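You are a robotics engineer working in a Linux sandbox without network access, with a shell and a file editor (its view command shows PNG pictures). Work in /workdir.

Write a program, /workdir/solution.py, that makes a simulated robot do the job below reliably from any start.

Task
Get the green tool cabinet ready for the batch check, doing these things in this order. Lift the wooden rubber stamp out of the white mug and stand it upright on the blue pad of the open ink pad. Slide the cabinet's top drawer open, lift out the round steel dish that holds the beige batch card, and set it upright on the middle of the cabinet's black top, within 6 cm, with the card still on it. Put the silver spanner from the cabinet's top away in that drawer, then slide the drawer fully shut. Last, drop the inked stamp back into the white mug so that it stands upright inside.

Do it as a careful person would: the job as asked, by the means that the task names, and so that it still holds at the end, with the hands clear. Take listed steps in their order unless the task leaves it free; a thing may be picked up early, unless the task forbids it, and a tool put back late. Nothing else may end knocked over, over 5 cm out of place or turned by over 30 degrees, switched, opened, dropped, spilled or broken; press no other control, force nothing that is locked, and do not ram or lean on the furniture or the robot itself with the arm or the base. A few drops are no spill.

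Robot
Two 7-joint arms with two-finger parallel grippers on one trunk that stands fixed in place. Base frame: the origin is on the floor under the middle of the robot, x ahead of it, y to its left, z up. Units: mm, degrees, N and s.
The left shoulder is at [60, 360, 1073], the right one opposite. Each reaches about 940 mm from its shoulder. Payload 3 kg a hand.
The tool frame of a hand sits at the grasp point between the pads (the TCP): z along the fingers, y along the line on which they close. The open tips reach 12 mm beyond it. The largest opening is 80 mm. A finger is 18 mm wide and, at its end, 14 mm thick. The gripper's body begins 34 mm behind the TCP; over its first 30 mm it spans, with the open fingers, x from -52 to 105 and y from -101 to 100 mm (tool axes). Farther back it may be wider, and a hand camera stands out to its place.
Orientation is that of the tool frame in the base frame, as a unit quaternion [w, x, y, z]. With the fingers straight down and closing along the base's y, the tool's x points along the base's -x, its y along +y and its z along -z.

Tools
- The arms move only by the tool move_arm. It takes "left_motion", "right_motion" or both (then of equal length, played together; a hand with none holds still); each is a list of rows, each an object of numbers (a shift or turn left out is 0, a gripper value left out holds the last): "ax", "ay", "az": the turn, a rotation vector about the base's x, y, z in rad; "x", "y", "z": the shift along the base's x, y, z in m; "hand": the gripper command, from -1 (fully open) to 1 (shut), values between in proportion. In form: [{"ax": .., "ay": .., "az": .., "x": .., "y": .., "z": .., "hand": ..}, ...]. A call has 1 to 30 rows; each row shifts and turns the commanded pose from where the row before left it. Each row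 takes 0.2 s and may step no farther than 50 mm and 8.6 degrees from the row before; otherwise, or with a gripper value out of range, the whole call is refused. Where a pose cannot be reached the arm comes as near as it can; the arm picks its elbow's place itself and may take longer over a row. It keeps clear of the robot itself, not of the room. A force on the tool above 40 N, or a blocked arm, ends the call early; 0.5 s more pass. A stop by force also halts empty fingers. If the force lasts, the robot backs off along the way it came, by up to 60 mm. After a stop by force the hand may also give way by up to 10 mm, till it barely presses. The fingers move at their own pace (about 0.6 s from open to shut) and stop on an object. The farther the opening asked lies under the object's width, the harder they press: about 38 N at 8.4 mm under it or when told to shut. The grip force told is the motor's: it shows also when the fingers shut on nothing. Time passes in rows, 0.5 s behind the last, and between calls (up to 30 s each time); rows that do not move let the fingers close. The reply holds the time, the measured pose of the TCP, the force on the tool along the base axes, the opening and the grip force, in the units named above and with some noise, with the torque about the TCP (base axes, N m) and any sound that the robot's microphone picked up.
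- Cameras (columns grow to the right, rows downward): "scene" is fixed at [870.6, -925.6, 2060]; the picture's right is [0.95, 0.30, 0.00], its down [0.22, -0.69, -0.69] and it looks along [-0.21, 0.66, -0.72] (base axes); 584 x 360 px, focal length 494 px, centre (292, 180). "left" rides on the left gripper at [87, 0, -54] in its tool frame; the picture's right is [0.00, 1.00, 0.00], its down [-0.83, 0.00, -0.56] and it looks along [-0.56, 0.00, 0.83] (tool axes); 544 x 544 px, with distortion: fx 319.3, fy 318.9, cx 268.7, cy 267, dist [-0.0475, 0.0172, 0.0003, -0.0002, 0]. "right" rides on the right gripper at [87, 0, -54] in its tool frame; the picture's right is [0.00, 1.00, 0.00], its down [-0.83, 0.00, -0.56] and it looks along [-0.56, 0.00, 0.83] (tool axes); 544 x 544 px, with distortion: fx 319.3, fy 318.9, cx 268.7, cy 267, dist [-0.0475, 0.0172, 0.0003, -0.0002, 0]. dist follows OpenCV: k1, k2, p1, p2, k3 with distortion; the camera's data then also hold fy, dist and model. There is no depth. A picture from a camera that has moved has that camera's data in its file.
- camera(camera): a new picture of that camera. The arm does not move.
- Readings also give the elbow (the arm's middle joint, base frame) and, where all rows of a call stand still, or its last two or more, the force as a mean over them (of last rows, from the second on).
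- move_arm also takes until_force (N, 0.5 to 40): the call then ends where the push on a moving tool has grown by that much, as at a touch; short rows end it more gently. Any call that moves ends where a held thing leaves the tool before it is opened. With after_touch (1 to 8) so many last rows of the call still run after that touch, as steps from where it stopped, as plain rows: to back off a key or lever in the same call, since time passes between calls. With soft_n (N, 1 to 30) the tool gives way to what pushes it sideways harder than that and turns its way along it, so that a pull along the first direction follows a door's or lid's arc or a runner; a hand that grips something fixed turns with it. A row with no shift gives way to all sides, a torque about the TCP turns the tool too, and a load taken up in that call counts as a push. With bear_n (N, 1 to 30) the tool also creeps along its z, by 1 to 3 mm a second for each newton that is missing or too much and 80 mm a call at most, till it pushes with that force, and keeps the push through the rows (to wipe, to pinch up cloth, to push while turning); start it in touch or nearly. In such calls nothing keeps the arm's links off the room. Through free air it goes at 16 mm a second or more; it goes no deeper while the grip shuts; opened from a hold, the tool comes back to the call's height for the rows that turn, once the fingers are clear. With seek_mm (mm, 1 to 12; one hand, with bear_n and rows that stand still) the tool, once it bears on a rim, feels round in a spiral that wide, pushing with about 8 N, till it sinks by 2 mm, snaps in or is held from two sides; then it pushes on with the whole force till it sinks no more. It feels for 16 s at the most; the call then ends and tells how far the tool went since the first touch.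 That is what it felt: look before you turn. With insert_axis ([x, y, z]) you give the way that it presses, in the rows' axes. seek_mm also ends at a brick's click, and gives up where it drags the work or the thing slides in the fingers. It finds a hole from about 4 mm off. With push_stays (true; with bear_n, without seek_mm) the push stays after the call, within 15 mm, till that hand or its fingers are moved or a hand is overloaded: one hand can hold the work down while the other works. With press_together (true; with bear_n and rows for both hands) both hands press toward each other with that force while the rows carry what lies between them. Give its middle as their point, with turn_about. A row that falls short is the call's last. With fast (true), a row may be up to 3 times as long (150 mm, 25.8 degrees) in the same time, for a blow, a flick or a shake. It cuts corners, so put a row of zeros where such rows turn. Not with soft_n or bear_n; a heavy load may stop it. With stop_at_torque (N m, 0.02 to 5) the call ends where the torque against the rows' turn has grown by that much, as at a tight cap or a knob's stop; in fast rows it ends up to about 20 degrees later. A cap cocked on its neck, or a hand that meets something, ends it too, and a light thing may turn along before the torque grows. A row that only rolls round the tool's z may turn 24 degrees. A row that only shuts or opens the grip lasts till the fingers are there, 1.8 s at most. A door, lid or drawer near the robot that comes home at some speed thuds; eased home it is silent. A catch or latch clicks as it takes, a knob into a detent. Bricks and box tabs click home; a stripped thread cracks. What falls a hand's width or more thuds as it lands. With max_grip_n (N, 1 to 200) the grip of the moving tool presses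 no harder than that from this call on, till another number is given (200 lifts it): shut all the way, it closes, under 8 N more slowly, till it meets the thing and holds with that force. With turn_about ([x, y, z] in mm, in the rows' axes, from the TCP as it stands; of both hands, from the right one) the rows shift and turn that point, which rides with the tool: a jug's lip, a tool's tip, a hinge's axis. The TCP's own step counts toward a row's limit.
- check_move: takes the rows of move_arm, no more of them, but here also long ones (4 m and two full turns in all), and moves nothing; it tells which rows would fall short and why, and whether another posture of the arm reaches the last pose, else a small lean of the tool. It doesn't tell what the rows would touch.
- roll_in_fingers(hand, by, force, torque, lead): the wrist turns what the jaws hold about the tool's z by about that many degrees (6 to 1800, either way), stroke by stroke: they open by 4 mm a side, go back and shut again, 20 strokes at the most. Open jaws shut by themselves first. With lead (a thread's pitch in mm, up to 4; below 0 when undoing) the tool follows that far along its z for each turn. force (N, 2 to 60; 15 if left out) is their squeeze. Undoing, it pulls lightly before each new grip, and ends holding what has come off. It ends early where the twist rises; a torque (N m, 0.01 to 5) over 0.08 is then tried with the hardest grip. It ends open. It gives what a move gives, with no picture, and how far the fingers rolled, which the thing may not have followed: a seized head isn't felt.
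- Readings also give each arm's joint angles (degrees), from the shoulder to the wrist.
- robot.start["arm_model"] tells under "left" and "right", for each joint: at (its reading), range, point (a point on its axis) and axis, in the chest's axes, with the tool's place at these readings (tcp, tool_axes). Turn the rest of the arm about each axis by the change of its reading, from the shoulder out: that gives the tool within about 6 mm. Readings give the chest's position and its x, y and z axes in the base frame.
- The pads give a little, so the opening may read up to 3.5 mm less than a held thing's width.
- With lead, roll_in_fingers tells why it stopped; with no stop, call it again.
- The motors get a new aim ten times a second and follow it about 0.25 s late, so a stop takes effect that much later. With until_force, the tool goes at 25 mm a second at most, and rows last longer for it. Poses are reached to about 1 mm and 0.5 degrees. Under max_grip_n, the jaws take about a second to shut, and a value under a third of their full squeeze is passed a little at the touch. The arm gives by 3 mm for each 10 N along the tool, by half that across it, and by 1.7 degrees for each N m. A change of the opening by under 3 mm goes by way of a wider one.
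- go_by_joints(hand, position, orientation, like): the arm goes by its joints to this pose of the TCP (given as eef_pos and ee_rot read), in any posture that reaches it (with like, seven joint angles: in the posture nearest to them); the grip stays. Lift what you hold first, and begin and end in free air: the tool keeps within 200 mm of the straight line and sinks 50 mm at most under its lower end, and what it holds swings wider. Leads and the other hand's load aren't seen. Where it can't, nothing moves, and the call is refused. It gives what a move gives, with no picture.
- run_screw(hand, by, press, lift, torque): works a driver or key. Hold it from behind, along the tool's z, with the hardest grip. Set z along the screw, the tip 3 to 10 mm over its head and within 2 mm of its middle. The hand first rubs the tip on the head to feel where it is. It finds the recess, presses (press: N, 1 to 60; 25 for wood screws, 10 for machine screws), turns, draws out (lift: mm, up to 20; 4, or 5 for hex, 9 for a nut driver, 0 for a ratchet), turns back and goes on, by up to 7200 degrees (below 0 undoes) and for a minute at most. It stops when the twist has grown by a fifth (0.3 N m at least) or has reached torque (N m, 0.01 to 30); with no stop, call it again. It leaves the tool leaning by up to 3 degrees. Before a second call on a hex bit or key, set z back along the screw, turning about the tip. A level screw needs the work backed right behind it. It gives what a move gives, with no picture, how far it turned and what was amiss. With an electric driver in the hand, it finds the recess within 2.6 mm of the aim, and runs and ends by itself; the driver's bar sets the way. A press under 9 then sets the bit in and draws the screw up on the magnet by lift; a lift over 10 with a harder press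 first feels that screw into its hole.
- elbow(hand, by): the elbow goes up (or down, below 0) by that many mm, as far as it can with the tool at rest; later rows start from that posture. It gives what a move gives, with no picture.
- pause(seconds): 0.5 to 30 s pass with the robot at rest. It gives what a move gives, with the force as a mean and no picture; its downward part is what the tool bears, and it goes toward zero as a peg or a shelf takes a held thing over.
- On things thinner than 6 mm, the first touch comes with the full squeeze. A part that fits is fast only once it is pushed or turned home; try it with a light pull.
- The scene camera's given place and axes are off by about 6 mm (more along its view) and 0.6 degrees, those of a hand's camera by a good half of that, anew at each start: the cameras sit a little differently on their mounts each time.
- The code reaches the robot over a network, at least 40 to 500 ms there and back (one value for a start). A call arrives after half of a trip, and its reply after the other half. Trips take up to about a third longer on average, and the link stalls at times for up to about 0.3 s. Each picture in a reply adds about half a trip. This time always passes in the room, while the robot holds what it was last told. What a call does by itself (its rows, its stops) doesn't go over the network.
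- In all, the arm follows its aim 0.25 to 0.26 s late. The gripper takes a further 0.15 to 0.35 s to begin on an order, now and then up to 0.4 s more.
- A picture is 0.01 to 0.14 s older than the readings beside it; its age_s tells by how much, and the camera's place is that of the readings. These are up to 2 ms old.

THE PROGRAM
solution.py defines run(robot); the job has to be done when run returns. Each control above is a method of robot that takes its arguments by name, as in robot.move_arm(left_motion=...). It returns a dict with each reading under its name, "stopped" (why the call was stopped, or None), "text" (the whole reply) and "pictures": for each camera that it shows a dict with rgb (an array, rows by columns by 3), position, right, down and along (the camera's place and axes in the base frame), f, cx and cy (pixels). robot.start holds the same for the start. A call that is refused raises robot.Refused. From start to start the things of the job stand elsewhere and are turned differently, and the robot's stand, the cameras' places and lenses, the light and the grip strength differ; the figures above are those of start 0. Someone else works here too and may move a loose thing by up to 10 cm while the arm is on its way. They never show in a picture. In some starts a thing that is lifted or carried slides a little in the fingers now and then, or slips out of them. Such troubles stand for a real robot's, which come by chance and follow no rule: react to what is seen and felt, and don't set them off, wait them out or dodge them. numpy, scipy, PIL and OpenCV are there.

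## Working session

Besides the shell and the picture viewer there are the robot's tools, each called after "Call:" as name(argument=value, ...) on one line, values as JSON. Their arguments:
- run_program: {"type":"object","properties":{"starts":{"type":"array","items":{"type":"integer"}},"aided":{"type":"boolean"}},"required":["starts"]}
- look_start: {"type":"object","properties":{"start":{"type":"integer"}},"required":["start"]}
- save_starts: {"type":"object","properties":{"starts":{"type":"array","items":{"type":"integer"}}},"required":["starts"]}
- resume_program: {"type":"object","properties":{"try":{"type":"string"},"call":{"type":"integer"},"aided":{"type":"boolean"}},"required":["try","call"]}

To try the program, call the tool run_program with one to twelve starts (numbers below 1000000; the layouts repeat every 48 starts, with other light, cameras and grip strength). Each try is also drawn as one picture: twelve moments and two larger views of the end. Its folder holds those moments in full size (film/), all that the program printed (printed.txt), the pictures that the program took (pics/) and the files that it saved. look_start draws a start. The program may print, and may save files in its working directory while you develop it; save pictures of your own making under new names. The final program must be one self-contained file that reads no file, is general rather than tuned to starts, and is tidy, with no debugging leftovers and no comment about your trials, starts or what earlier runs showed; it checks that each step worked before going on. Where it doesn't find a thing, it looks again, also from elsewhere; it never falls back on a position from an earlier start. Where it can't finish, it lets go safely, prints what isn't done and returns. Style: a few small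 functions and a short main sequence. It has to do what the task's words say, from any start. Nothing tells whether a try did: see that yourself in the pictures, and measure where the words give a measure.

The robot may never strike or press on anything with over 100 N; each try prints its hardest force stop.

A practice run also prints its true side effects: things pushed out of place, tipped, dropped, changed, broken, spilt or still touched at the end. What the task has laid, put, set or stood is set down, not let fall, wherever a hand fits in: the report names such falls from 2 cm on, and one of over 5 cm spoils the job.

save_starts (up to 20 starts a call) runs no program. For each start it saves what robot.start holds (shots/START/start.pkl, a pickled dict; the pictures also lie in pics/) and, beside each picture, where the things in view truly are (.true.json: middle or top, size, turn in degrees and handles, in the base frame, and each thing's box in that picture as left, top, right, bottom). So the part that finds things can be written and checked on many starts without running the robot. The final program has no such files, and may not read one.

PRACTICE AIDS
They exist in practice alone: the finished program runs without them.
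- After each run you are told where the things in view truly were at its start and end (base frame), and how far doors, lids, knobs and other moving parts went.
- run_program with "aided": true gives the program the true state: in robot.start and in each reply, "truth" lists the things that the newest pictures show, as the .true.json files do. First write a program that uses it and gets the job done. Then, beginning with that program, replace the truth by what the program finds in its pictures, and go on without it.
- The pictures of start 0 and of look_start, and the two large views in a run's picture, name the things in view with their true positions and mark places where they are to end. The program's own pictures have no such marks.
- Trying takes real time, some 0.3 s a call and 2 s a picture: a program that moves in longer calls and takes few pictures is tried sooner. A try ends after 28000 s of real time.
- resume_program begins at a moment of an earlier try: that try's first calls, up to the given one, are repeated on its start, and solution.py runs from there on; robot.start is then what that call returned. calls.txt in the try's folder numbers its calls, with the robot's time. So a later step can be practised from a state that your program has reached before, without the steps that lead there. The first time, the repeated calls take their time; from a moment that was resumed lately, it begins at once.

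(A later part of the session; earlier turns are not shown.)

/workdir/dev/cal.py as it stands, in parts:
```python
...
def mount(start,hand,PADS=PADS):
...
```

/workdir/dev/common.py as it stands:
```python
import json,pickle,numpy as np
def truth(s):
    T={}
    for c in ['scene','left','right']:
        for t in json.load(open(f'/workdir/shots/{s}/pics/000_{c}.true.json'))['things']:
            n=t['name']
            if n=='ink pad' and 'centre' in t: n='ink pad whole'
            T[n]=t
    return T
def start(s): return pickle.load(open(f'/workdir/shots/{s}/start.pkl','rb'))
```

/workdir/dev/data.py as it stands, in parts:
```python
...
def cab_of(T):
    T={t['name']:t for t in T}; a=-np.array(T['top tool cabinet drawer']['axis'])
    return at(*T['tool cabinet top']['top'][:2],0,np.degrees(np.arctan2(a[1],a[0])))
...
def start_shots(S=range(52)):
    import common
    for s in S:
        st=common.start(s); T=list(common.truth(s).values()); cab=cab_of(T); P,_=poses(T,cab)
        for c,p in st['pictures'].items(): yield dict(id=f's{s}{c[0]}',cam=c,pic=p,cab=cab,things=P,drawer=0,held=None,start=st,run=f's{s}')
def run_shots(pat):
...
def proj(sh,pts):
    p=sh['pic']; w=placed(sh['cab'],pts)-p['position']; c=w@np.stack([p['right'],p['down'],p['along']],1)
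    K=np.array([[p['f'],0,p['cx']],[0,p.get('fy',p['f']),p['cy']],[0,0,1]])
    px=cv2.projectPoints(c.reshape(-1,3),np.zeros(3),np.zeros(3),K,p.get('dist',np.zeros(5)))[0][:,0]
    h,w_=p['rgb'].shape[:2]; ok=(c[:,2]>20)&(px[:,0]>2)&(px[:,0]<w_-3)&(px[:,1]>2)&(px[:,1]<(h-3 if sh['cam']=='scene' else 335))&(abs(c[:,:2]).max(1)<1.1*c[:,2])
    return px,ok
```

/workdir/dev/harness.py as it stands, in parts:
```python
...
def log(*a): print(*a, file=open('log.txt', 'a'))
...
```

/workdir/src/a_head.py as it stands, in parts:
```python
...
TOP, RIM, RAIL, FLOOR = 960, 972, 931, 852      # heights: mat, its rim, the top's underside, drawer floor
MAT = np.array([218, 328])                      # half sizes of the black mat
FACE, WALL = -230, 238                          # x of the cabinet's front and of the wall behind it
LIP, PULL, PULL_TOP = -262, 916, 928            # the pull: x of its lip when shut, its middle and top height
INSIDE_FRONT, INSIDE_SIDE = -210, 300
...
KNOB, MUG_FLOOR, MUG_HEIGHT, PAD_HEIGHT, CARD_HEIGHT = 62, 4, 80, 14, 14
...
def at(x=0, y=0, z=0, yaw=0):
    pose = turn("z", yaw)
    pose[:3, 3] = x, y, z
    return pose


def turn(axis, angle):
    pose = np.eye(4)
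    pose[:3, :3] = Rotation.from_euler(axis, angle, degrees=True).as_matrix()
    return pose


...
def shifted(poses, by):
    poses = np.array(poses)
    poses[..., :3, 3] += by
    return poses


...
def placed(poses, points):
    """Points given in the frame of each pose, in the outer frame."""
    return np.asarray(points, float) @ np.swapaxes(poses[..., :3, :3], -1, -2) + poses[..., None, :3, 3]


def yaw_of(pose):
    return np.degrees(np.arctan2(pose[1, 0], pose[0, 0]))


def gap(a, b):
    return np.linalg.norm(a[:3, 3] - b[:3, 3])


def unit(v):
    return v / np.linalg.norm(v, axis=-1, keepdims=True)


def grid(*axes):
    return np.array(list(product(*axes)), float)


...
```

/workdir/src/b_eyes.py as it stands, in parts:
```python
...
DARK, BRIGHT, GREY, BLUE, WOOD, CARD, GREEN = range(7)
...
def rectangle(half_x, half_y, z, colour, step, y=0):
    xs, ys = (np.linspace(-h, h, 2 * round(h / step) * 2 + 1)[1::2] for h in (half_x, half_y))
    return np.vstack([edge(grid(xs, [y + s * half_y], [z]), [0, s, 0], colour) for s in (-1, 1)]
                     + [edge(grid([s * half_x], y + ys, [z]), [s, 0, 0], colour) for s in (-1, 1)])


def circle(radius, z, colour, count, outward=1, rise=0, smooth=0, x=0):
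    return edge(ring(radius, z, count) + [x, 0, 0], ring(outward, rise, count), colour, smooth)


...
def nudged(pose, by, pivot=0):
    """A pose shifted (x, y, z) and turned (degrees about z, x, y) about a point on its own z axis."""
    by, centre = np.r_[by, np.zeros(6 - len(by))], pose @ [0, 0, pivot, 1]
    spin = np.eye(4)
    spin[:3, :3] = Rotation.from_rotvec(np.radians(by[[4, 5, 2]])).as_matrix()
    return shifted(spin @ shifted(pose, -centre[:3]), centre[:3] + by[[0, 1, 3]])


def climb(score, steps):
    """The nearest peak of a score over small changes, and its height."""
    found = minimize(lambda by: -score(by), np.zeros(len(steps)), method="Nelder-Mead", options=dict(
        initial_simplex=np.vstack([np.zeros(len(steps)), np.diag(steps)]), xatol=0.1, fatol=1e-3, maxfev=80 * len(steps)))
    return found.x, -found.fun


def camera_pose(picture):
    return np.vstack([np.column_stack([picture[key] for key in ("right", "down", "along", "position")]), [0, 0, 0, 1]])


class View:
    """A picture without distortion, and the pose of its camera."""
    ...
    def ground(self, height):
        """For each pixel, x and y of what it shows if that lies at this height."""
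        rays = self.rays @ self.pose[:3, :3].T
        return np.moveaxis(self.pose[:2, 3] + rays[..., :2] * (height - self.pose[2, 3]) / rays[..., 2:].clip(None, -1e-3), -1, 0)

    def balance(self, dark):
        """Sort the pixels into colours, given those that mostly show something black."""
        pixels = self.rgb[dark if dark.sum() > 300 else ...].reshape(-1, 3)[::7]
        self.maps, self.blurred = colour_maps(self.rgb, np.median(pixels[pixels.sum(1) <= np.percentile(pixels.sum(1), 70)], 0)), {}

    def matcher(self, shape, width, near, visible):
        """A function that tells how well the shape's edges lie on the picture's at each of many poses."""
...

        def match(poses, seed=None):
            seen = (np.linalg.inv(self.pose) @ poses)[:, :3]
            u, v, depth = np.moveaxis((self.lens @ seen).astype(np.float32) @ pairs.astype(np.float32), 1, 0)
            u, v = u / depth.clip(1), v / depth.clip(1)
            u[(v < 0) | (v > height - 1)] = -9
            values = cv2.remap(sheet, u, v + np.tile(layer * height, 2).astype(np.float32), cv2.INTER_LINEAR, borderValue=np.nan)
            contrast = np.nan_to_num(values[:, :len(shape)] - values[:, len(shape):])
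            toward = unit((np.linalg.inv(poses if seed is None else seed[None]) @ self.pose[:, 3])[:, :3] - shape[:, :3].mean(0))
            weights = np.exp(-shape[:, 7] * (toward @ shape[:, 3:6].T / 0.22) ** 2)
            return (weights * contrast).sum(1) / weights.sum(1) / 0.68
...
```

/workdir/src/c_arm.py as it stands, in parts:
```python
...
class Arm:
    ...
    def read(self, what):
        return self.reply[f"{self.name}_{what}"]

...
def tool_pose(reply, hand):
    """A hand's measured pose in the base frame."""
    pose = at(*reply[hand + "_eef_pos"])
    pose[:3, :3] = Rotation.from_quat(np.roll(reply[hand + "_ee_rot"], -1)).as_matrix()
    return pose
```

```bash
cd /workdir && cat > dev/cab.py <<'E'
from data import *
import common,time
exec(open('/workdir/src/b_eyes.py').read()); exec(open('/workdir/src/c_arm.py').read())
from cal import mount
np.set_printoptions(precision=2,suppress=True,linewidth=200)
def rim(eye,colour=DARK,half=MAT):
    shape=rectangle(*half,TOP,colour,25)
    out=((eye-shape[:,:3])*shape[:,3:6]).sum(1)>0
    shape[out,2]=RIM
    if colour==GREEN: shape[:,3:6]*=-1
    return shape
def views(st,cal=True):
    V={}
    for c,p in st['pictures'].items():
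        pose=camera_pose(p)
        if cal and c!='scene': pose=pose@mount(st,c)[0]
        v=View(p,pose); l=np.log(v.rgb+4); v.balance((np.ptp(l,axis=2)<0.3)&(l[...,1]-l[...,0]<0.08)&(l.mean(2)<np.percentile(l.mean(2),40))); V[c]=v
    return V
def coarse(V):
    poses=np.tile(np.array([at(yaw=a) for a in range(-80,81,5)])[None],(27*57,1,1,1))
    poses[...,:2,3]=grid(range(450,1101,25),range(-700,701,25))[:,None]; poses=poses.reshape(-1,4,4)
    shape=rectangle(*MAT,TOP+6,DARK,60)
    sc=sum(v.matcher(shape,20,np.array([800,0,TOP]),v.clear)(poses) for v in V.values())
    return poses[sc.argmax()],sc.max()
def fine(vs,pose,widths=(10,4,2),**kw):
    for w in widths:
        M=[v.matcher(rim((np.linalg.inv(pose)@v.pose)[:3,3],**kw),w,pose[:3,3]+[0,0,TOP],v.clear) for v in vs]
        by,sc=climb(lambda by:sum(m(nudged(pose,by)[None])[0] for m in M),[w,w,w/5]); pose=nudged(pose,by)
    return pose,sc
def err(p,cab): e=np.linalg.inv(cab)@p; return [e[0,3],e[1,3],yaw_of(e)]
if __name__=='__main__':
    R=[];t=time.time()
    for s in range(52):
        st=common.start(s); cab=cab_of(list(common.truth(s).values()))
        V=views(st); c,sc=coarse(V); a,sa=fine(V.values(),c,(10,5)); b,sb=fine([V['left'],V['right']],a,(4,2)); d,sd=fine([V['scene']],a,(8,4,2))
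        V0=views(st,False); e,se=fine([V0['left'],V0['right']],a,(4,2))
        R.append([*err(c,cab),sc,*err(b,cab),sb,*err(d,cab),sd,*err(e,cab),se])
    R=np.array(R); print(time.time()-t,R.mean(0),R.std(0),R.min(0),R.max(0),sep='\n')
    for s in np.argsort(-np.hypot(R[:,4],R[:,5]))[:6]: print(s,R[s])
E
cd dev && python3 cab.py
```

```text
Traceback (most recent call last):
  File "/workdir/dev/cab.py", line 35, in <module>
    V=views(st); c,sc=coarse(V); a,sa=fine(V.values(),c,(10,5)); b,sb=fine([V['left'],V['right']],a,(4,2)); d,sd=fine([V['scene']],a,(8,4,2))
                      ~~~~~~^^^
  File "/workdir/dev/cab.py", line 23, in coarse
    sc=sum(v.matcher(shape,20,np.array([800,0,TOP]),v.clear)(poses) for v in V.values())
  File "/workdir/dev/cab.py", line 23, in <genexpr>
    sc=sum(v.matcher(shape,20,np.array([800,0,TOP]),v.clear)(poses) for v in V.values())
           ~~~~~~~~~~~~~~~~~~~~~~~~~~~~~~~~~~~~~~~~~~~~~~~~~^^^^^^^
  File "<string>", line 124, in match
cv2.error: OpenCV(4.12.0) /io/opencv/modules/imgproc/src/imgwarp.cpp:1713: error: (-215:Assertion failed) dst.cols < SHRT_MAX && dst.rows < SHRT_MAX && src.cols < SHRT_MAX && src.rows < SHRT_MAX in function 'remap'
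```

```bash
cd /workdir && python3 - <<'E'
s=open('src/b_eyes.py').read()
s=s.replace('''        def match(poses, seed=None):
''','''        def match(poses, seed=None):
            if len(poses) > 2000:
                return np.concatenate([match(half) for half in np.array_split(poses, 2)])
''')
open('src/b_eyes.py','w').write(s)
E
cd dev && python3 cab.py
```

```text
45.188053131103516
[ 0.56  1.23 -0.    1.33 -3.57  1.03  0.05  0.61 -0.38  1.76  0.06  0.59 -3.28  1.   -0.03  0.54]
[9.81 4.6  0.   0.14 1.03 4.42 0.22 0.1  8.1  8.93 0.39 0.12 2.38 4.77 0.43 0.11]
[-19.8   -6.36  -0.     1.    -5.93  -2.92  -0.42   0.36 -14.57 -18.95  -0.81   0.32  -8.    -5.71  -1.52   0.27]
[12.73 25.    0.    1.56 -0.88 26.53  0.57  0.83 15.03 30.11  0.83  0.84  2.68 23.38  0.67  0.74]
36 [ 7.   25.    0.    1.18 -2.64 26.53  0.14  0.44 12.85 30.11 -0.67  0.43 -1.3  23.38  0.13  0.41]
25 [ 7.    0.    0.    1.22 -5.11 15.66 -0.31  0.36 -6.18 16.2  -0.1   0.51 -4.85 17.19 -0.61  0.27]
28 [  7.     0.     0.     1.33  -5.93   1.56   0.17   0.68  13.97 -14.34  -0.69   0.61  -2.14   3.19   0.34   0.52]
13 [ 7.    0.    0.    1.39 -4.54  3.98  0.4   0.55 12.3   1.91  0.7   0.71 -3.   -2.37  0.39  0.66]
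4 [ 7.    0.    0.    1.55 -5.41  1.79  0.37  0.64  6.66 -1.65  0.07  0.49 -3.8   1.16 -0.11  0.48]
47 [-19.8    0.    -0.     1.13  -4.96   2.49  -0.09   0.56 -13.12   5.7   -0.07   0.32  -3.77   2.57   0.28   0.52]
```

```bash
cd /workdir/dev && cat > show.py <<'E'
import numpy as np,cv2
PAL=np.array([[0,0,0],[255,255,255],[110,110,110],[40,80,255],[230,120,0],[255,240,120],[0,170,0]],float)
def classes(v):
    m=v.maps.copy(); m[2]=(m[2]-m[1]).clip(0); m[0]=0
    return np.tensordot(m,PAL,(0,0)).clip(0,255).astype(np.uint8)
def px(v,pts):
    c=placed_(np.linalg.inv(v.pose),pts)@v.lens.T; return c[:,:2]/c[:,2:].clip(1)
def placed_(p,pts): return np.asarray(pts,float)@p[:3,:3].T+p[:3,3]
def dots(im,p,k=1,col=(255,0,0),r=1,off=(0,0)):
    for u,v in p:
        if abs(u)<5000 and abs(v)<5000: cv2.circle(im,(int(round(((u-off[0]+.5)*k-.5)*4)),int(round(((v-off[1]+.5)*k-.5)*4))),r*4,col,-1,cv2.LINE_AA,2)
def save(ims,cols,out='/tmp/v.png'):
    h=max(i.shape[0] for i in ims); w=max(i.shape[1] for i in ims)
    ims=[np.pad(i,((0,h-i.shape[0]),(0,w-i.shape[1]),(0,0))) for i in ims]
    while len(ims)%cols: ims.append(ims[0]*0)
    cv2.imwrite(out,np.vstack([np.hstack(ims[i:i+cols]) for i in range(0,len(ims),cols)])[...,::-1])
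E
python3 - <<'E'
from cab import *
from show import *
ims=[]
for s in (36,4):
    st=common.start(s); cab=cab_of(list(common.truth(s).values())); V=views(st)
    for f in (lambda v:(v.rgb*1.6).clip(0,255).astype(np.uint8),classes):
      for c,v in V.items():
        im=f(v)[:380].copy(); dots(im,px(v,placed(cab,rim((np.linalg.inv(cab)@v.pose)[:3,3])[:,:3]))); ims.append(im)
save(ims,3)
E
```

```text
(no output)
```

View /tmp/v.png

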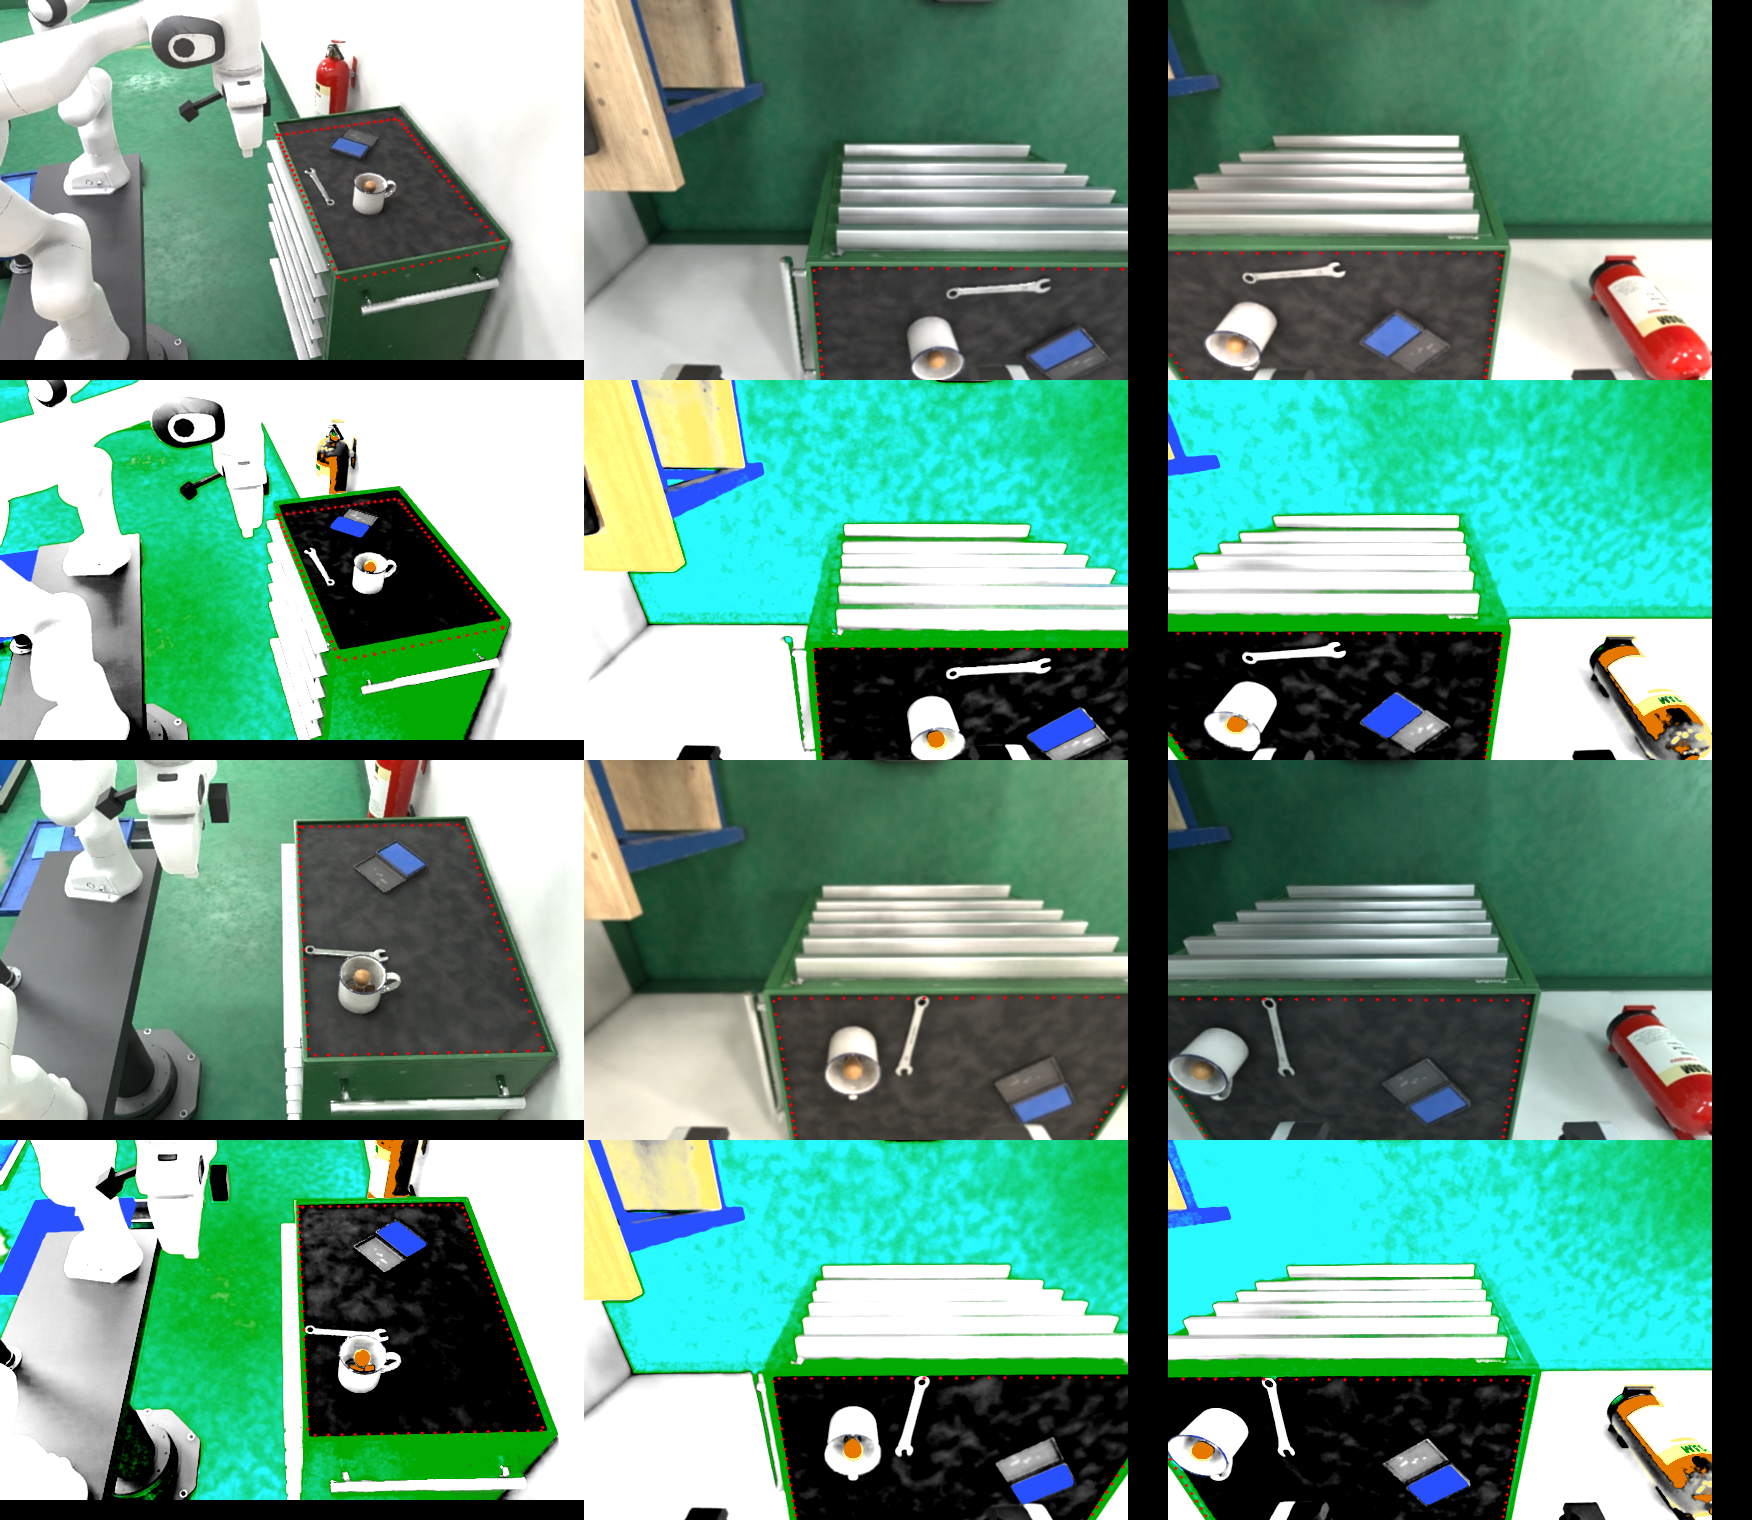

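```bash
cd /workdir/dev && cat > ds.py <<'E'
# cached dataset of calibrated views in the true cabinet frame
from data import *
import os
exec(open('/workdir/src/b_eyes.py').read()); exec(open('/workdir/src/c_arm.py').read())
np.set_printoptions(precision=2,suppress=True,linewidth=200)
def load():
    if os.path.exists('/tmp/ds.pkl'): return pickle.load(open('/tmp/ds.pkl','rb'))
    from cal import mount
    import cab as C
    D=[];M={}
    for sh in [*start_shots(),*run_shots('/workdir/runs/009*'),*run_shots('/workdir/runs/01[0-2]*')]:
        k=(sh['run'],sh['cam'])
        if k not in M:
            if sh['cam']=='scene':
                V=C.views(sh['start'],False); M[k]=C.fine([V['scene']],sh['cab'],(20,8,4,2))[0]
            else: M[k]=mount(sh['start'],sh['cam'])[0]
        sh['pose']=np.linalg.inv(M[k])@camera_pose(sh['pic']) if sh['cam']=='scene' else np.linalg.inv(sh['cab'])@camera_pose(sh['pic'])@M[k]
        sh['mount']=M[k]; sh['tool0']=None
        if sh['cam']!='scene':
            st=sh['start']; sh['tool']=np.linalg.inv(sh['cab'])@camera_pose(sh['pic'])@np.linalg.inv(camera_pose(st['pictures'][sh['cam']]))@tool_pose(st,sh['cam'])
        sh.pop('start'); D.append(sh)
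    pickle.dump(D,open('/tmp/ds.pkl','wb')); return D
def view_of(sh):
    v=View(sh['pic'],sh['pose']); g=v.ground(TOP); v.balance((abs(g)<MAT).all(-1)&v.clear); return v
E
python3 - <<'E'
from ds import *
import cab as C
D=load(); print(len(D))
R={}
for sh in D:
    if sh['cam']=='scene' or sh['drawer']>0: continue
    v=view_of(sh); S=C.rim(v.pose[:3,3])
    for n in ((1,0),(-1,0),(0,1),(0,-1)):
        s=S[(S[:,3:5]==n).all(1)]
        m=v.matcher(s,2,np.array([0,0,TOP]),v.clear); o=np.arange(-6,12,.25)
        sc=m(np.array([at(n[0]*t,n[1]*t) for t in o]))
        if sc.max()>0.3: R.setdefault((n,s[0,2]),[]).append(o[sc.argmax()])
for k,r in sorted(R.items()): print(k,len(r),np.median(r),np.std(r))
E
```

```text
568Traceback (most recent call last):
  File "<stdin>", line 7, in <module>
  File "/workdir/dev/ds.py", line 24, in view_of
    v=View(sh['pic'],sh['pose']); g=v.ground(TOP); v.balance((abs(g)<MAT).all(-1)&v.clear); return v
                                                              ^^^^^^^^^^
ValueError: operands could not be broadcast together with shapes (2,544,544) (2,) 
```

```bash
cd /workdir/dev && sed -i 's/v.balance((abs(g)<MAT).all(-1)&v.clear)/v.balance((abs(g[0])<MAT[0])\&(abs(g[1])<MAT[1])\&v.clear)/' ds.py && python3 - <<'E'
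from ds import *
import cab as C
D=load(); print(len(D))
R={}
for sh in D:
    if sh['cam']=='scene' or sh['drawer']>0: continue
    v=view_of(sh); S=C.rim(v.pose[:3,3])
    for n in ((1,0),(-1,0),(0,1),(0,-1)):
        s=S[(S[:,3:5]==n).all(1)]
        m=v.matcher(s,2,np.array([0,0,TOP]),v.clear); o=np.arange(-6,12,.25)
        sc=m(np.array([at(n[0]*t,n[1]*t) for t in o]))
        if sc.max()>0.3: R.setdefault((n,s[0,2]),[]).append(o[sc.argmax()])
for k,r in sorted(R.items()): print(k,len(r),np.median(r),np.std(r))
E
```

```text
568
((-1, 0), np.float64(960.0)) 26 2.125 1.604242710613395
((-1, 0), np.float64(972.0)) 108 3.625 1.5201038331575403
((0, -1), np.float64(960.0)) 66 1.5 1.5162685276473573
((0, -1), np.float64(972.0)) 4 4.0 1.015504800579495
((0, 1), np.float64(960.0)) 81 1.0 1.1535202213581486
((0, 1), np.float64(972.0)) 3 1.5 1.359125535858341
((1, 0), np.float64(960.0)) 20 1.75 1.8668154702594468
```

```bash
cd /workdir && sed -i 's/MAT = np.array(\[218, 328\])/MAT = np.array([220, 330])/' src/a_head.py && cat > dev/srch.py <<'E'
from ds import *
import time
YAWS={'mug':range(0,360,40),'pad':range(0,360,10),'dish':range(0,180,10),'spanner':range(0,180,5),'stamp':range(0,360,15)}
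RESTS={'stamp':[at(),at(z=16)@turn('x',89),at(z=35.4)@turn('y',108)]}
def level_of(name,pose,things):
    if name=='stamp':
        if 'mug' in things and np.linalg.norm((pose-things['mug'])[:2,3])<30: return TOP+MUG_FLOOR
        if 'pad' in things and (abs((np.linalg.inv(things['pad'])@pose)[:2,3])<[55,36]).all(): return TOP+PAD_HEIGHT
    return TOP
def search(view,name,drawer,things,W=(4,2,1.2)):
    colour,height=KEYS[name]; found=[]
    for level in [TOP]+[FLOOR]*(drawer>50 and name in('dish','spanner')):
        x,y=view.ground(TOP+6 if level==TOP else PULL_TOP)
        visible=view.clear if level==TOP else view.clear&(x<FACE)&(x>INSIDE_FRONT-drawer)&(abs(y)<INSIDE_SIDE)&(view.ground(RIM)[0]<FACE)
        for rest in RESTS.get(name,[at()]):
            key=rest@[0,0,height,1]; x,y=view.ground(level+key[2])
            hits=visible&(view.maps[colour]>0.5)&((abs(x)<MAT[0])&(abs(y)<MAT[1]) if level==TOP else True)
            cells=np.unique(np.round(x[hits]/6)+1j*np.round(y[hits]/6))
            if not len(cells): continue
            reach={'mug':3,'dish':4}.get(name,0)
            cells=np.unique(cells[:,None]+reach*np.array([0,1,-1,1j,-1j]))*6
            poses=np.array([at(z=level,yaw=a)@shifted(rest,[-key[0],-key[1],0]) for a in YAWS[name]])
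            poses=shifted(np.tile(poses,(len(cells),1,1,1)),np.c_[cells.real,cells.imag,0*cells.real][:,None]).reshape(-1,4,4)
            near=np.median(poses[:,:3,3],0)
            sc=view.matcher(SHAPES[name],W[0],near,visible)(poses); pose=poses[sc.argmax()]
            if level==TOP:
                up=level_of(name,pose,things)-TOP; ray=view.pose[:3,3]-(pose@[0,0,height,1])[:3]; pose=shifted(pose,ray*up/ray[2])
            for w in W[1:]:
                m=view.matcher(SHAPES[name],w,pose[:3,3],visible); seed=pose
                by,s=climb(lambda by:m(nudged(pose,by,height)[None],seed)[0],[w,w,2*w]); pose=nudged(pose,by,height)
            found.append((s,pose,len(poses)))
    return max(found,key=lambda f:f[0],default=(0,None,0))
CEN={'mug':40,'pad':0,'dish':14,'spanner':4,'stamp':62}
def run(args):
    name,i=args; sh=D[i]; v=view_of(sh); t=time.process_time()
    s,p,n=search(v,name,sh['drawer'],sh['things']); t=time.process_time()-t
    T=sh['things'].get(name); 
    vis=0
    if T is not None:
        vis=proj(sh,placed(T,SHAPES[name][:,:3]))[1].mean()
    e=np.full(4,999.)
    if T is not None and p is not None:
        e[:3]=((p-T)@[0,0,CEN[name],1])[:3]; per=360 if name in('mug','pad') else 180
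        e[3]=(yaw_of(np.linalg.inv(T)@p)+per/2)%per-per/2
    return dict(i=i,id=sh['id'],cam=sh['cam'],s=s,p=p,e=e,vis=vis,t=t,held=sh['held']==name,dist=np.linalg.norm(T[:3,3]-sh['pose'][:3,3]) if T is not None else 0)
D=load()
def test(name):
    from multiprocessing import Pool
    cv2.setNumThreads(1)
    with Pool(2) as P: R=P.map(run,[(name,i) for i in range(len(D))],8)
    pickle.dump(R,open('/tmp/R_%s.pkl'%name,'wb'))
    R=[r for r in R if not r['held']]
    good=[r for r in R if np.linalg.norm(r['e'][:3])<12]; bad=[r for r in R if np.linalg.norm(r['e'][:3])>=12]
    print('==',name,'time',np.percentile([r['t'] for r in R],[50,95,100]))
    for lab,f in (('scene',lambda r:r['cam']=='scene'),('far',lambda r:r['cam']!='scene' and r['dist']>330),('near',lambda r:r['cam']!='scene' and r['dist']<=330)):
        G=[r for r in good if f(r) and r['vis']>.9]
        if G:
            E=np.array([r['e'] for r in G]); print(lab,len(G),'score',np.percentile([r['s'] for r in G],[0,5,50,100]),'mean',E.mean(0),'std',E.std(0),'max',abs(E).max(0))
    print(' false:',[(r['id'],r['i'],round(r['s'],2),round(r['vis'],1)) for r in sorted(bad,key=lambda r:-r['s'])[:8]])
    print(' missed:',[(r['id'],r['i'],round(r['s'],2)) for r in bad if r['vis']>.9][:25])
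if __name__=='__main__':
    for n in sys.argv[1:]: test(n)
E
cd dev && rm /tmp/ds.pkl && export OMP_NUM_THREADS=1 OPENBLAS_NUM_THREADS=1 && sed -i 's/shape\[out,2\]=RIM/shape[out,2]=RIM-3/' cab.py && time python3 srch.py pad mug spanner 2>&1 | sed 's/np.float[0-9]*//g'
```

```text
Still running in the background as job /tmp/bash_jobs.1000/9c0805b30758 (pid 3415).
```

```bash
cat /tmp/bash_jobs.1000/9c0805b30758/stdout; top -bn1 | head -12
```

```text
top - 07:13:41 up  1:48,  0 users,  load average: 0.53, 1.24, 1.06
Tasks: 86 total, 1 running, 85 sleep, 0 d-sleep, 0 stopped, 0 zombie
%Cpu(s):  0.0 us,  0.0 sy,  0.0 ni, 97.6 id,  2.4 wa,  0.0 hi,  0.0 si,  0.0 st 
MiB Mem :   3984.8 total,    190.7 free,   3881.5 used,     73.4 buff/cache     
MiB Swap:      0.0 total,      0.0 free,      0.0 used.    103.3 avail Mem 

  PID USER      PR  NI    VIRT    RES    SHR S  %CPU  %MEM     TIME+ COMMAND
    1 root      10 -10   65956  13704  10204 S   0.0   0.3   0:21.41 process_a+
    2 root      20   0       0      0      0 S   0.0   0.0   0:00.00 kthreadd
    3 root      20   0       0      0      0 S   0.0   0.0   0:00.00 pool_work+
    4 root       0 -20       0      0      0 I   0.0   0.0   0:00.00 kworker/R+
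    5 root       0 -20       0      0      0 I   0.0   0.0   0:00.00 kworker/R+
```

```bash
kill -- -$(cat /tmp/bash_jobs.1000/9c0805b30758/pid); sleep 2; pkill -f srch.py; ps aux --sort=-rss | head -5; cd /workdir/dev && ls -la /tmp/ds.pkl; df -h /tmp /workdir | cat; python3 - <<'E'
import pickle,os
D=pickle.load(open('/tmp/ds.pkl','rb')); os.makedirs('/workdir/dev/ds',exist_ok=True)
for i,sh in enumerate(D): pickle.dump(sh,open('/workdir/dev/ds/%d.pkl'%i,'wb'))
os.remove('/tmp/ds.pkl')
s=open('ds.py').read()
s=s[:s.index('def load')]+'''class Lazy:
    def __len__(s): return len(os.listdir('/workdir/dev/ds'))
    def __getitem__(s,i):
        if i>=len(s): raise IndexError
        return pickle.load(open('/workdir/dev/ds/%d.pkl'%i,'rb'))
def load(): return Lazy()
def add(pat):
    from cal import mount
    import cab as C
    M={}; n=len(Lazy())
    for sh in run_shots(pat):
        k=(sh['run'],sh['cam'])
        if k not in M:
            if sh['cam']=='scene':
                V=C.views(sh['start'],False); M[k]=C.fine([V['scene']],sh['cab'],(20,8,4,2))[0]
            else: M[k]=mount(sh['start'],sh['cam'])[0]
        sh['pose']=np.linalg.inv(M[k])@camera_pose(sh['pic']) if sh['cam']=='scene' else np.linalg.inv(sh['cab'])@camera_pose(sh['pic'])@M[k]
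        if sh['cam']!='scene':
            st=sh['start']; sh['tool']=np.linalg.inv(sh['cab'])@camera_pose(sh['pic'])@np.linalg.inv(camera_pose(st['pictures'][sh['cam']]))@tool_pose(st,sh['cam'])
        sh.pop('start'); pickle.dump(sh,open('/workdir/dev/ds/%d.pkl'%n,'wb')); n+=1
cv2.setNumThreads(0)
'''+s[s.index('def view_of'):]
open('ds.py','w').write(s)
E
export OMP_NUM_THREADS=1 OPENBLAS_NUM_THREADS=1; time timeout 500 python3 srch.py pad mug spanner 2>&1 | sed 's/np.float[0-9]*//g'
```

```text
USER       PID %CPU %MEM    VSZ   RSS TTY      STAT START   TIME COMMAND
root         1  0.3  0.3  65440 13260 ?        S<Ll 05:25   0:21 /process_api --firecracker-init --addr 0.0.0.0:2024 --max-ws-buffer-size 32768 --block-local-connections --log-vsock-port 5002 --control-vsock-port 5001 --listen-vsock-port 2024 --tcp-readiness-only --auth-required
agent     3581  0.0  0.1   7112  4192 ?        R    07:13   0:00 ps aux --sort=-rss
agent      443  0.0  0.0   5948  3380 ?        Ss   05:25   0:00 bash /dev/fd/3
-rw-r--r-- 1 agent agent 462234958 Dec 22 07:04 /tmp/ds.pkl
Filesystem      Size  Used Avail Use% Mounted on
/dev/vda        252G  2.8G   79G   4% /
/dev/vda        252G  2.8G   79G   4% /
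== pad time [0.03 0.05 0.06]
 false: [('012_29:12l', 499, (0.53), (1.0)), ('012_37:30l', 535, (0.53), (1.0)), ('009_4:30l', 161, (0.52), (1.0)), ('010_5:30l', 254, (0.49), (1.0)), ('011_0:30l', 276, (0.48), (1.0)), ('012_10:24l', 378, (0.47), (1.0)), ('s10l', 32, (0.45), (1.0)), ('011_29:12l', 369, (0.45), (1.0))]
 missed: [('s0s', 0, (0.21)), ('s0l', 2, (0.35)), ('s1s', 3, (0.23)), ('s2s', 6, (0.27)), ('s3s', 9, (0.27)), ('s3l', 11, (0.34)), ('s4s', 12, (0.27)), ('s5s', 15, (0.31)), ('s5l', 17, (0.4)), ('s6s', 18, (0.35)), ('s7s', 21, (0.35)), ('s8s', 24, (0.27)), ('s8l', 26, (0.34)), ('s9s', 27, (0.25)), ('s9l', 29, (0.32)), ('s10s', 30, (0.29)), ('s10l', 32, (0.45)), ('s11s', 33, (0.24)), ('s12s', 36, (0.33)), ('s13s', 39, (0.35)), ('s14s', 42, (0.37)), ('s15s', 45, (0.28)), ('s16s', 48, (0.25)), ('s17s', 51, (0.27)), ('s17l', 53, (0.35))]
real	8m20.041s
user	0m47.224s
sys	0m18.905s
```

```bash
cd /workdir/dev && pkill -f srch.py; python3 - <<'E'
s=open('srch.py').read()
s=s.replace("RESTS={'stamp'","RESTS={'pad':[at(z=PAD_HEIGHT)],'stamp'")
s=s.replace('''    from multiprocessing import Pool
    cv2.setNumThreads(1)
    with Pool(2) as P: R=P.map(run,[(name,i) for i in range(len(D))],8)
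''','''    R=[run((name,i)) for i in range(len(D))]
''')
open('srch.py','w').write(s)
E
cat > t2.sh <<'E'
export OMP_NUM_THREADS=1 OPENBLAS_NUM_THREADS=1
cd /workdir/dev; printf '%s\n' "$@" | xargs -P2 -I{} sh -c "timeout 500 python3 srch.py {} 2>&1 | sed 's/np.float[0-9]*//g; s/[()]//g' > /tmp/o_{}.txt"; for n in "$@"; do cat /tmp/o_$n.txt; done
E
time sh t2.sh pad mug spanner dish
```

```text
== pad time [0.04 0.05 0.06]
scene 82 score [0.09 0.16 0.28 0.4 ] mean [0.85 0.73 0.   0.87] std [ 5.48  6.27  0.   13.16] max [10.56 11.29  0.   74.6 ]
far 35 score [0.23 0.31 0.37 0.51] mean [-3.94 -0.31  0.   -0.03] std [4.21 4.08 0.   0.6 ] max [10.6   7.49  0.    1.44]
near 22 score [0.36 0.36 0.42 0.53] mean [-2.75  1.07  0.   -0.07] std [4.04 4.35 0.   0.81] max [7.18 6.4  0.   1.65]
 false: ['009_4:103l', 173, 0.36, 1.0, '009_4:36l', 162, 0.36, 1.0, '011_29:18l', 370, 0.34, 1.0, '010_3:18r', 236, 0.33, 1.0, '010_3:89r', 246, 0.33, 1.0, '012_37:36l', 536, 0.33, 1.0, '012_7:109l', 562, 0.33, 1.0, '012_18:74l', 409, 0.33, 0.6]
 missed: ['s0s', 0, 0.2, 's1s', 3, 0.33, 's2s', 6, 0.31, 's15s', 45, 0.26, 's20s', 60, 0.2, 's24s', 72, 0.18, 's28s', 84, 0.18, 's36s', 108, 0.19, 's38s', 114, 0.23, 's40s', 120, 0.15, '009_4:36l', 162, 0.36, '009_4:69s', 168, 0.12, '009_4:103l', 173, 0.36, '010_1:1s', 179, 0.33, '010_1:57s', 186, 0.19, '010_1:74s', 190, 0.2, '010_1:102s', 194, 0.19, '010_1:112l', 196, 0.02, '010_2:1s', 201, 0.31, '010_2:11s', 203, 0.14, '010_2:21s', 205, 0.13, '010_2:31s', 207, 0.14, '010_2:41s', 209, 0.14, '010_2:51s', 211, 0.12, '010_2:62r', 213, 0.24]
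== mug time [0.08 0.19 0.28]
scene 139 score [0.08 0.1  0.13 0.21] mean [-0.24  1.01 -0.   -0.67] std [ 2.29  4.95  0.   10.26] max [ 6.18 11.59  0.   77.77]
far 22 score [0.12 0.12 0.18 0.33] mean [-0.74  2.27 -0.   42.6 ] std [ 3.2   3.28  0.   54.95] max [  7.18  10.2    0.   123.27]
near 56 score [0.12 0.17 0.22 0.38] mean [-2.56  0.64 -0.   -7.22] std [ 1.03  2.26  0.   66.95] max [  5.78   5.57   0.   156.84]
 false: ['012_20:74l', 450, 0.25, 0.1, '010_5:74l', 259, 0.25, 0.0, '012_37:74r', 540, 0.21, 0.0, '010_3:55r', 240, 0.21, 0.0, '012_10:112l', 390, 0.19, 0.0, '009_4:115l', 175, 0.17, 0.0, '010_1:73r', 189, 0.17, 0.0, '011_0:75l', 281, 0.16, 0.0]
 missed: ['s5s', 15, 0.11, 's9s', 27, 0.08, 's13s', 39, 0.08, 's35s', 105, 0.09, 's41s', 123, 0.1, 's48s', 144, 0.12, '010_2:178l', 228, 0.11, '010_3:56s', 241, 0.05, '010_5:1s', 249, 0.11, '010_5:57s', 256, 0.12, '010_5:75s', 260, 0.06, '010_5:102s', 264, 0.12, '011_18:76s', 306, 0.05, '011_18:86s', 308, 0.08, '011_18:96s', 310, 0.08, '011_18:106s', 312, 0.08, '011_18:116s', 314, 0.07, '011_18:126s', 316, 0.07, '011_18:136s', 318, 0.08, '011_18:146s', 320, 0.08, '011_18:156s', 322, 0.08, '011_2:123l', 342, 0.11, '012_10:1s', 374, 0.11, '012_10:13s', 376, 0.12, '012_10:18l', 377, 0.07]
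== spanner time [0.05 0.13 0.37]
scene 115 score [0.24 0.25 0.39 0.56] mean [-0.82 -0.44 -0.   -0.51] std [3.23 3.94 0.   1.44] max [10.14 10.73  0.    5.41]
far 73 score [0.33 0.38 0.46 0.56] mean [-0.52  0.02 -0.    0.01] std [2.92 3.4  0.   2.03] max [10.18  8.62  0.    5.5 ]
near 41 score [0.46 0.51 0.57 0.61] mean [ 0.12 -2.68 -0.   -0.47] std [2.19 2.84 0.   1.33] max [6.87 8.58 0.   3.61]
 false: ['012_37:81r', 543, 0.57, 1.0, '011_20:91l', 361, 0.54, 1.0, '012_19:57l', 431, 0.53, 0.8, '012_19:51l', 430, 0.53, 0.8, '009_4:24l', 160, 0.5, 0.8, '012_37:6r', 531, 0.5, 1.0, '010_2:137l', 223, 0.49, 0.9, '009_4:6r', 157, 0.49, 1.0]
 missed: ['s0r', 1, 0.38, 's5s', 15, 0.38, 's5r', 16, 0.42, 's6s', 18, 0.36, 's6l', 20, 0.34, 's8s', 24, 0.4, 's8r', 25, 0.34, 's9s', 27, 0.4, 's11s', 33, 0.39, 's11r', 34, 0.29, 's17s', 51, 0.37, 's20s', 60, 0.29, 's33s', 99, 0.42, 's33l', 101, 0.37, 's40s', 120, 0.22, 's40l', 122, 0.41, 's41l', 125, 0.32, 's43s', 129, 0.4, 's45s', 135, 0.34, 's47s', 141, 0.47, 's48s', 144, 0.38, 's48r', 145, 0.27, 's49s', 147, 0.28, 's49r', 148, 0.3, 's51l', 155, 0.42]
== dish time [0.04 0.07 0.09]
scene 68 score [0.16 0.19 0.33 0.48] mean [-0.43 -0.22 -0.    0.21] std [2.21 3.76 0.   1.08] max [7.83 9.06 0.   5.03]
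far 6 score [0.39 0.43 0.6  0.65] mean [-1.03 -0.26 -0.   -0.14] std [1.92 1.32 0.   0.27] max [3.11 2.63 0.   0.44]
near 36 score [0.25 0.29 0.65 0.74] mean [-0.09 -0.5  -0.    0.13] std [1.14 0.83 0.   0.4 ] max [3.82 1.9  0.   1.26]
 false: ['012_10:118l', 392, 0.24, 0.2, '011_18:141l', 319, 0.2, 0.2, '011_18:111l', 313, 0.2, 0.2, '011_18:101l', 311, 0.2, 0.2, '011_18:91l', 309, 0.19, 0.2, '011_18:121l', 315, 0.19, 0.2, '011_0:139r', 292, 0.19, 0.3, '011_18:151l', 321, 0.19, 0.2]
 missed: ['012_31:87s', 516, 0.16, '012_37:87s', 544, 0.05, '012_37:88s', 545, 0.06]
real	1m42.212s
user	2m54.506s
sys	0m5.355s
```

```bash
cd /workdir/dev && cat > over.py <<'E'
from ds import *
from show import *
D=load()
def crop(i,name,pose=None,size=260,shape=None,both=True,fit=None):
    sh=D[i]; v=view_of(sh); pose=sh['things'][name] if pose is None else pose
    S=SHAPES[name] if shape is None else shape
    toward=unit((np.linalg.inv(pose)@v.pose[:,3])[:3]-S[:,:3].mean(0)); S=S[np.exp(-S[:,7]*(S[:,3:6]@toward/.22)**2)>.5]
    p=px(v,placed(pose,S[:,:3])); c=(p.min(0)+p.max(0))/2; h=np.ptp(p,axis=0).max()/2*1.25+3; k=size/(2*h); o=c-h
    M=np.array([[k,0,-(o[0]-.5)*k-.5],[0,k,-(o[1]-.5)*k-.5]]); out=[]
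    for im in [(v.rgb*1.4).clip(0,255).astype(np.uint8),classes(v)][:1+both]:
        im=cv2.warpAffine(im,M,(size,size),flags=cv2.INTER_CUBIC); dots(im,p,k,off=o,r=1)
        if fit is not None: dots(im,px(v,placed(fit,S[:,:3])),k,off=o,r=1,col=(0,255,255))
        out.append(im)
    cv2.putText(out[0],'%d %s'%(i,sh['id']),(2,12),0,.4,(255,255,0)); return out
if __name__=='__main__':
    ims=[]
    for name in ('pad','mug','spanner','dish'):
        R=pickle.load(open('/tmp/R_%s.pkl'%name,'rb')); near=[r['i'] for r in R if r['cam']!='scene' and r['vis']>.9 and r['dist']<330 and not r['held']]; sc=[r['i'] for r in R if r['cam']=='scene' and r['vis']>.9]
        for i in (near[0],near[len(near)//2],sc[2]): ims+=crop(i,name)
    save(ims,6)
E
python3 over.py
```

```text
(no output)
```

View /tmp/v.png

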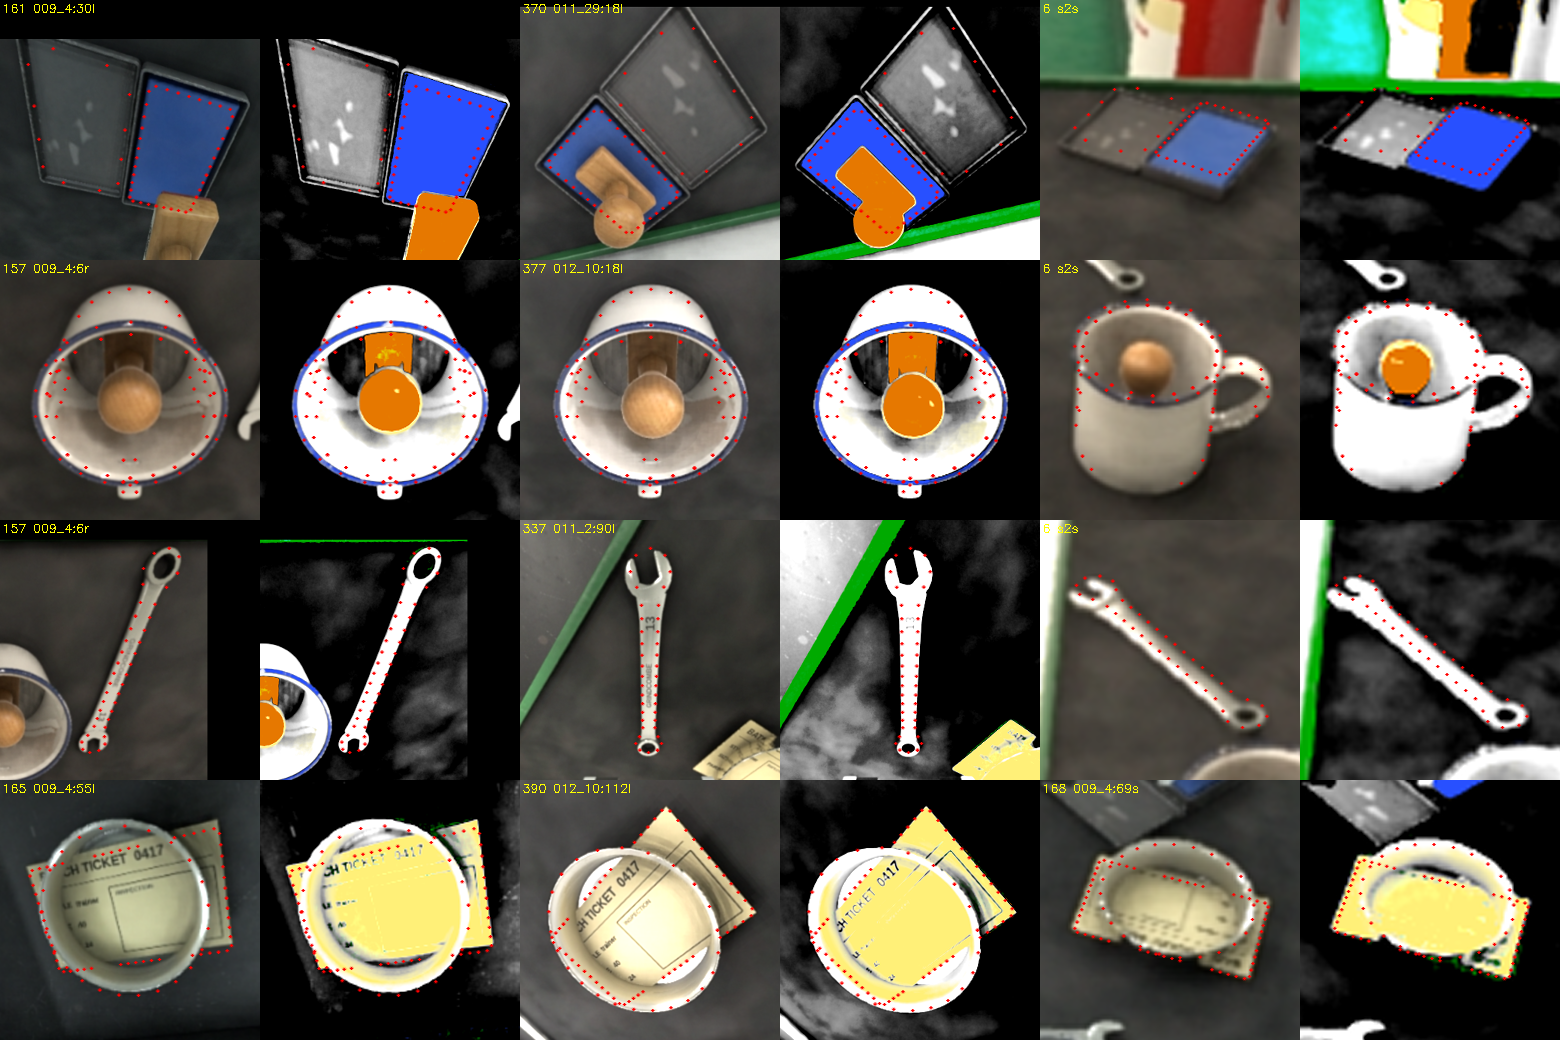

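```bash
cd /workdir/dev && python3 - <<'E'
from ds import *
from show import *
D=load()
def avg(name,z,hx,hy,k=3,sel=lambda sh:True,cy=0):
    R=pickle.load(open('/tmp/R_%s.pkl'%name,'rb')); acc=0;n=0
    X,Y=np.meshgrid(np.arange(-hx,hx+.01,1/k),np.arange(-hy,hy+.01,1/k)+cy); P=np.c_[X.ravel(),Y.ravel(),np.full(X.size,z)]
    for r in R:
        if r['cam']=='scene' or r['vis']<.95 or r['dist']>420 or r['held']: continue
        sh=D[r['i']]
        if not sel(sh): continue
        v=view_of(sh); p=px(v,placed(sh['things'][name],P)).astype(np.float32).reshape(*X.shape,2)
        acc=acc+np.hstack([cv2.remap(v.rgb*1.3,p,None,1),cv2.remap(classes(v).astype(np.float32),p,None,1)]); n+=1
    im=(acc/n).clip(0,255).astype(np.uint8).copy(); W=X.shape[1]
    for x in range(-hx//10*10+10,hx+1,10):
        for y in range((cy-hy)//10*10+10,cy+hy+1,10):
            for o in (0,W): cv2.circle(im,(o+int((x+hx)*k),int((y-cy+hy)*k)),2 if x%50==0 and y%50==0 else 1,(255,0,0),-1)
    print(name,n); return im
offpad=lambda sh:'stamp' not in sh['things'] or gap(sh['things']['stamp'],sh['things']['pad'])>110
ims=[avg('pad',0,70,85,sel=offpad,cy=35),avg('mug',80,85,60),avg('spanner',3,100,25,k=4),avg('dish',14,75,65),avg('dish',35,75,65)]
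w=1860
pad=lambda im,h,w:np.pad(im,((0,h-im.shape[0]),(0,w-im.shape[1]),(0,0)))
rows=[np.hstack([ims[0],pad(ims[1],ims[0].shape[0],ims[1].shape[1])]),ims[2],np.hstack(ims[3:])]
w=max(r.shape[1] for r in rows)
cv2.imwrite('/tmp/v.png',np.vstack([pad(r,r.shape[0],w) for r in rows])[...,::-1])
E
```

```text
pad 21
mug 72
spanner 57
dish 39
dish 39
```

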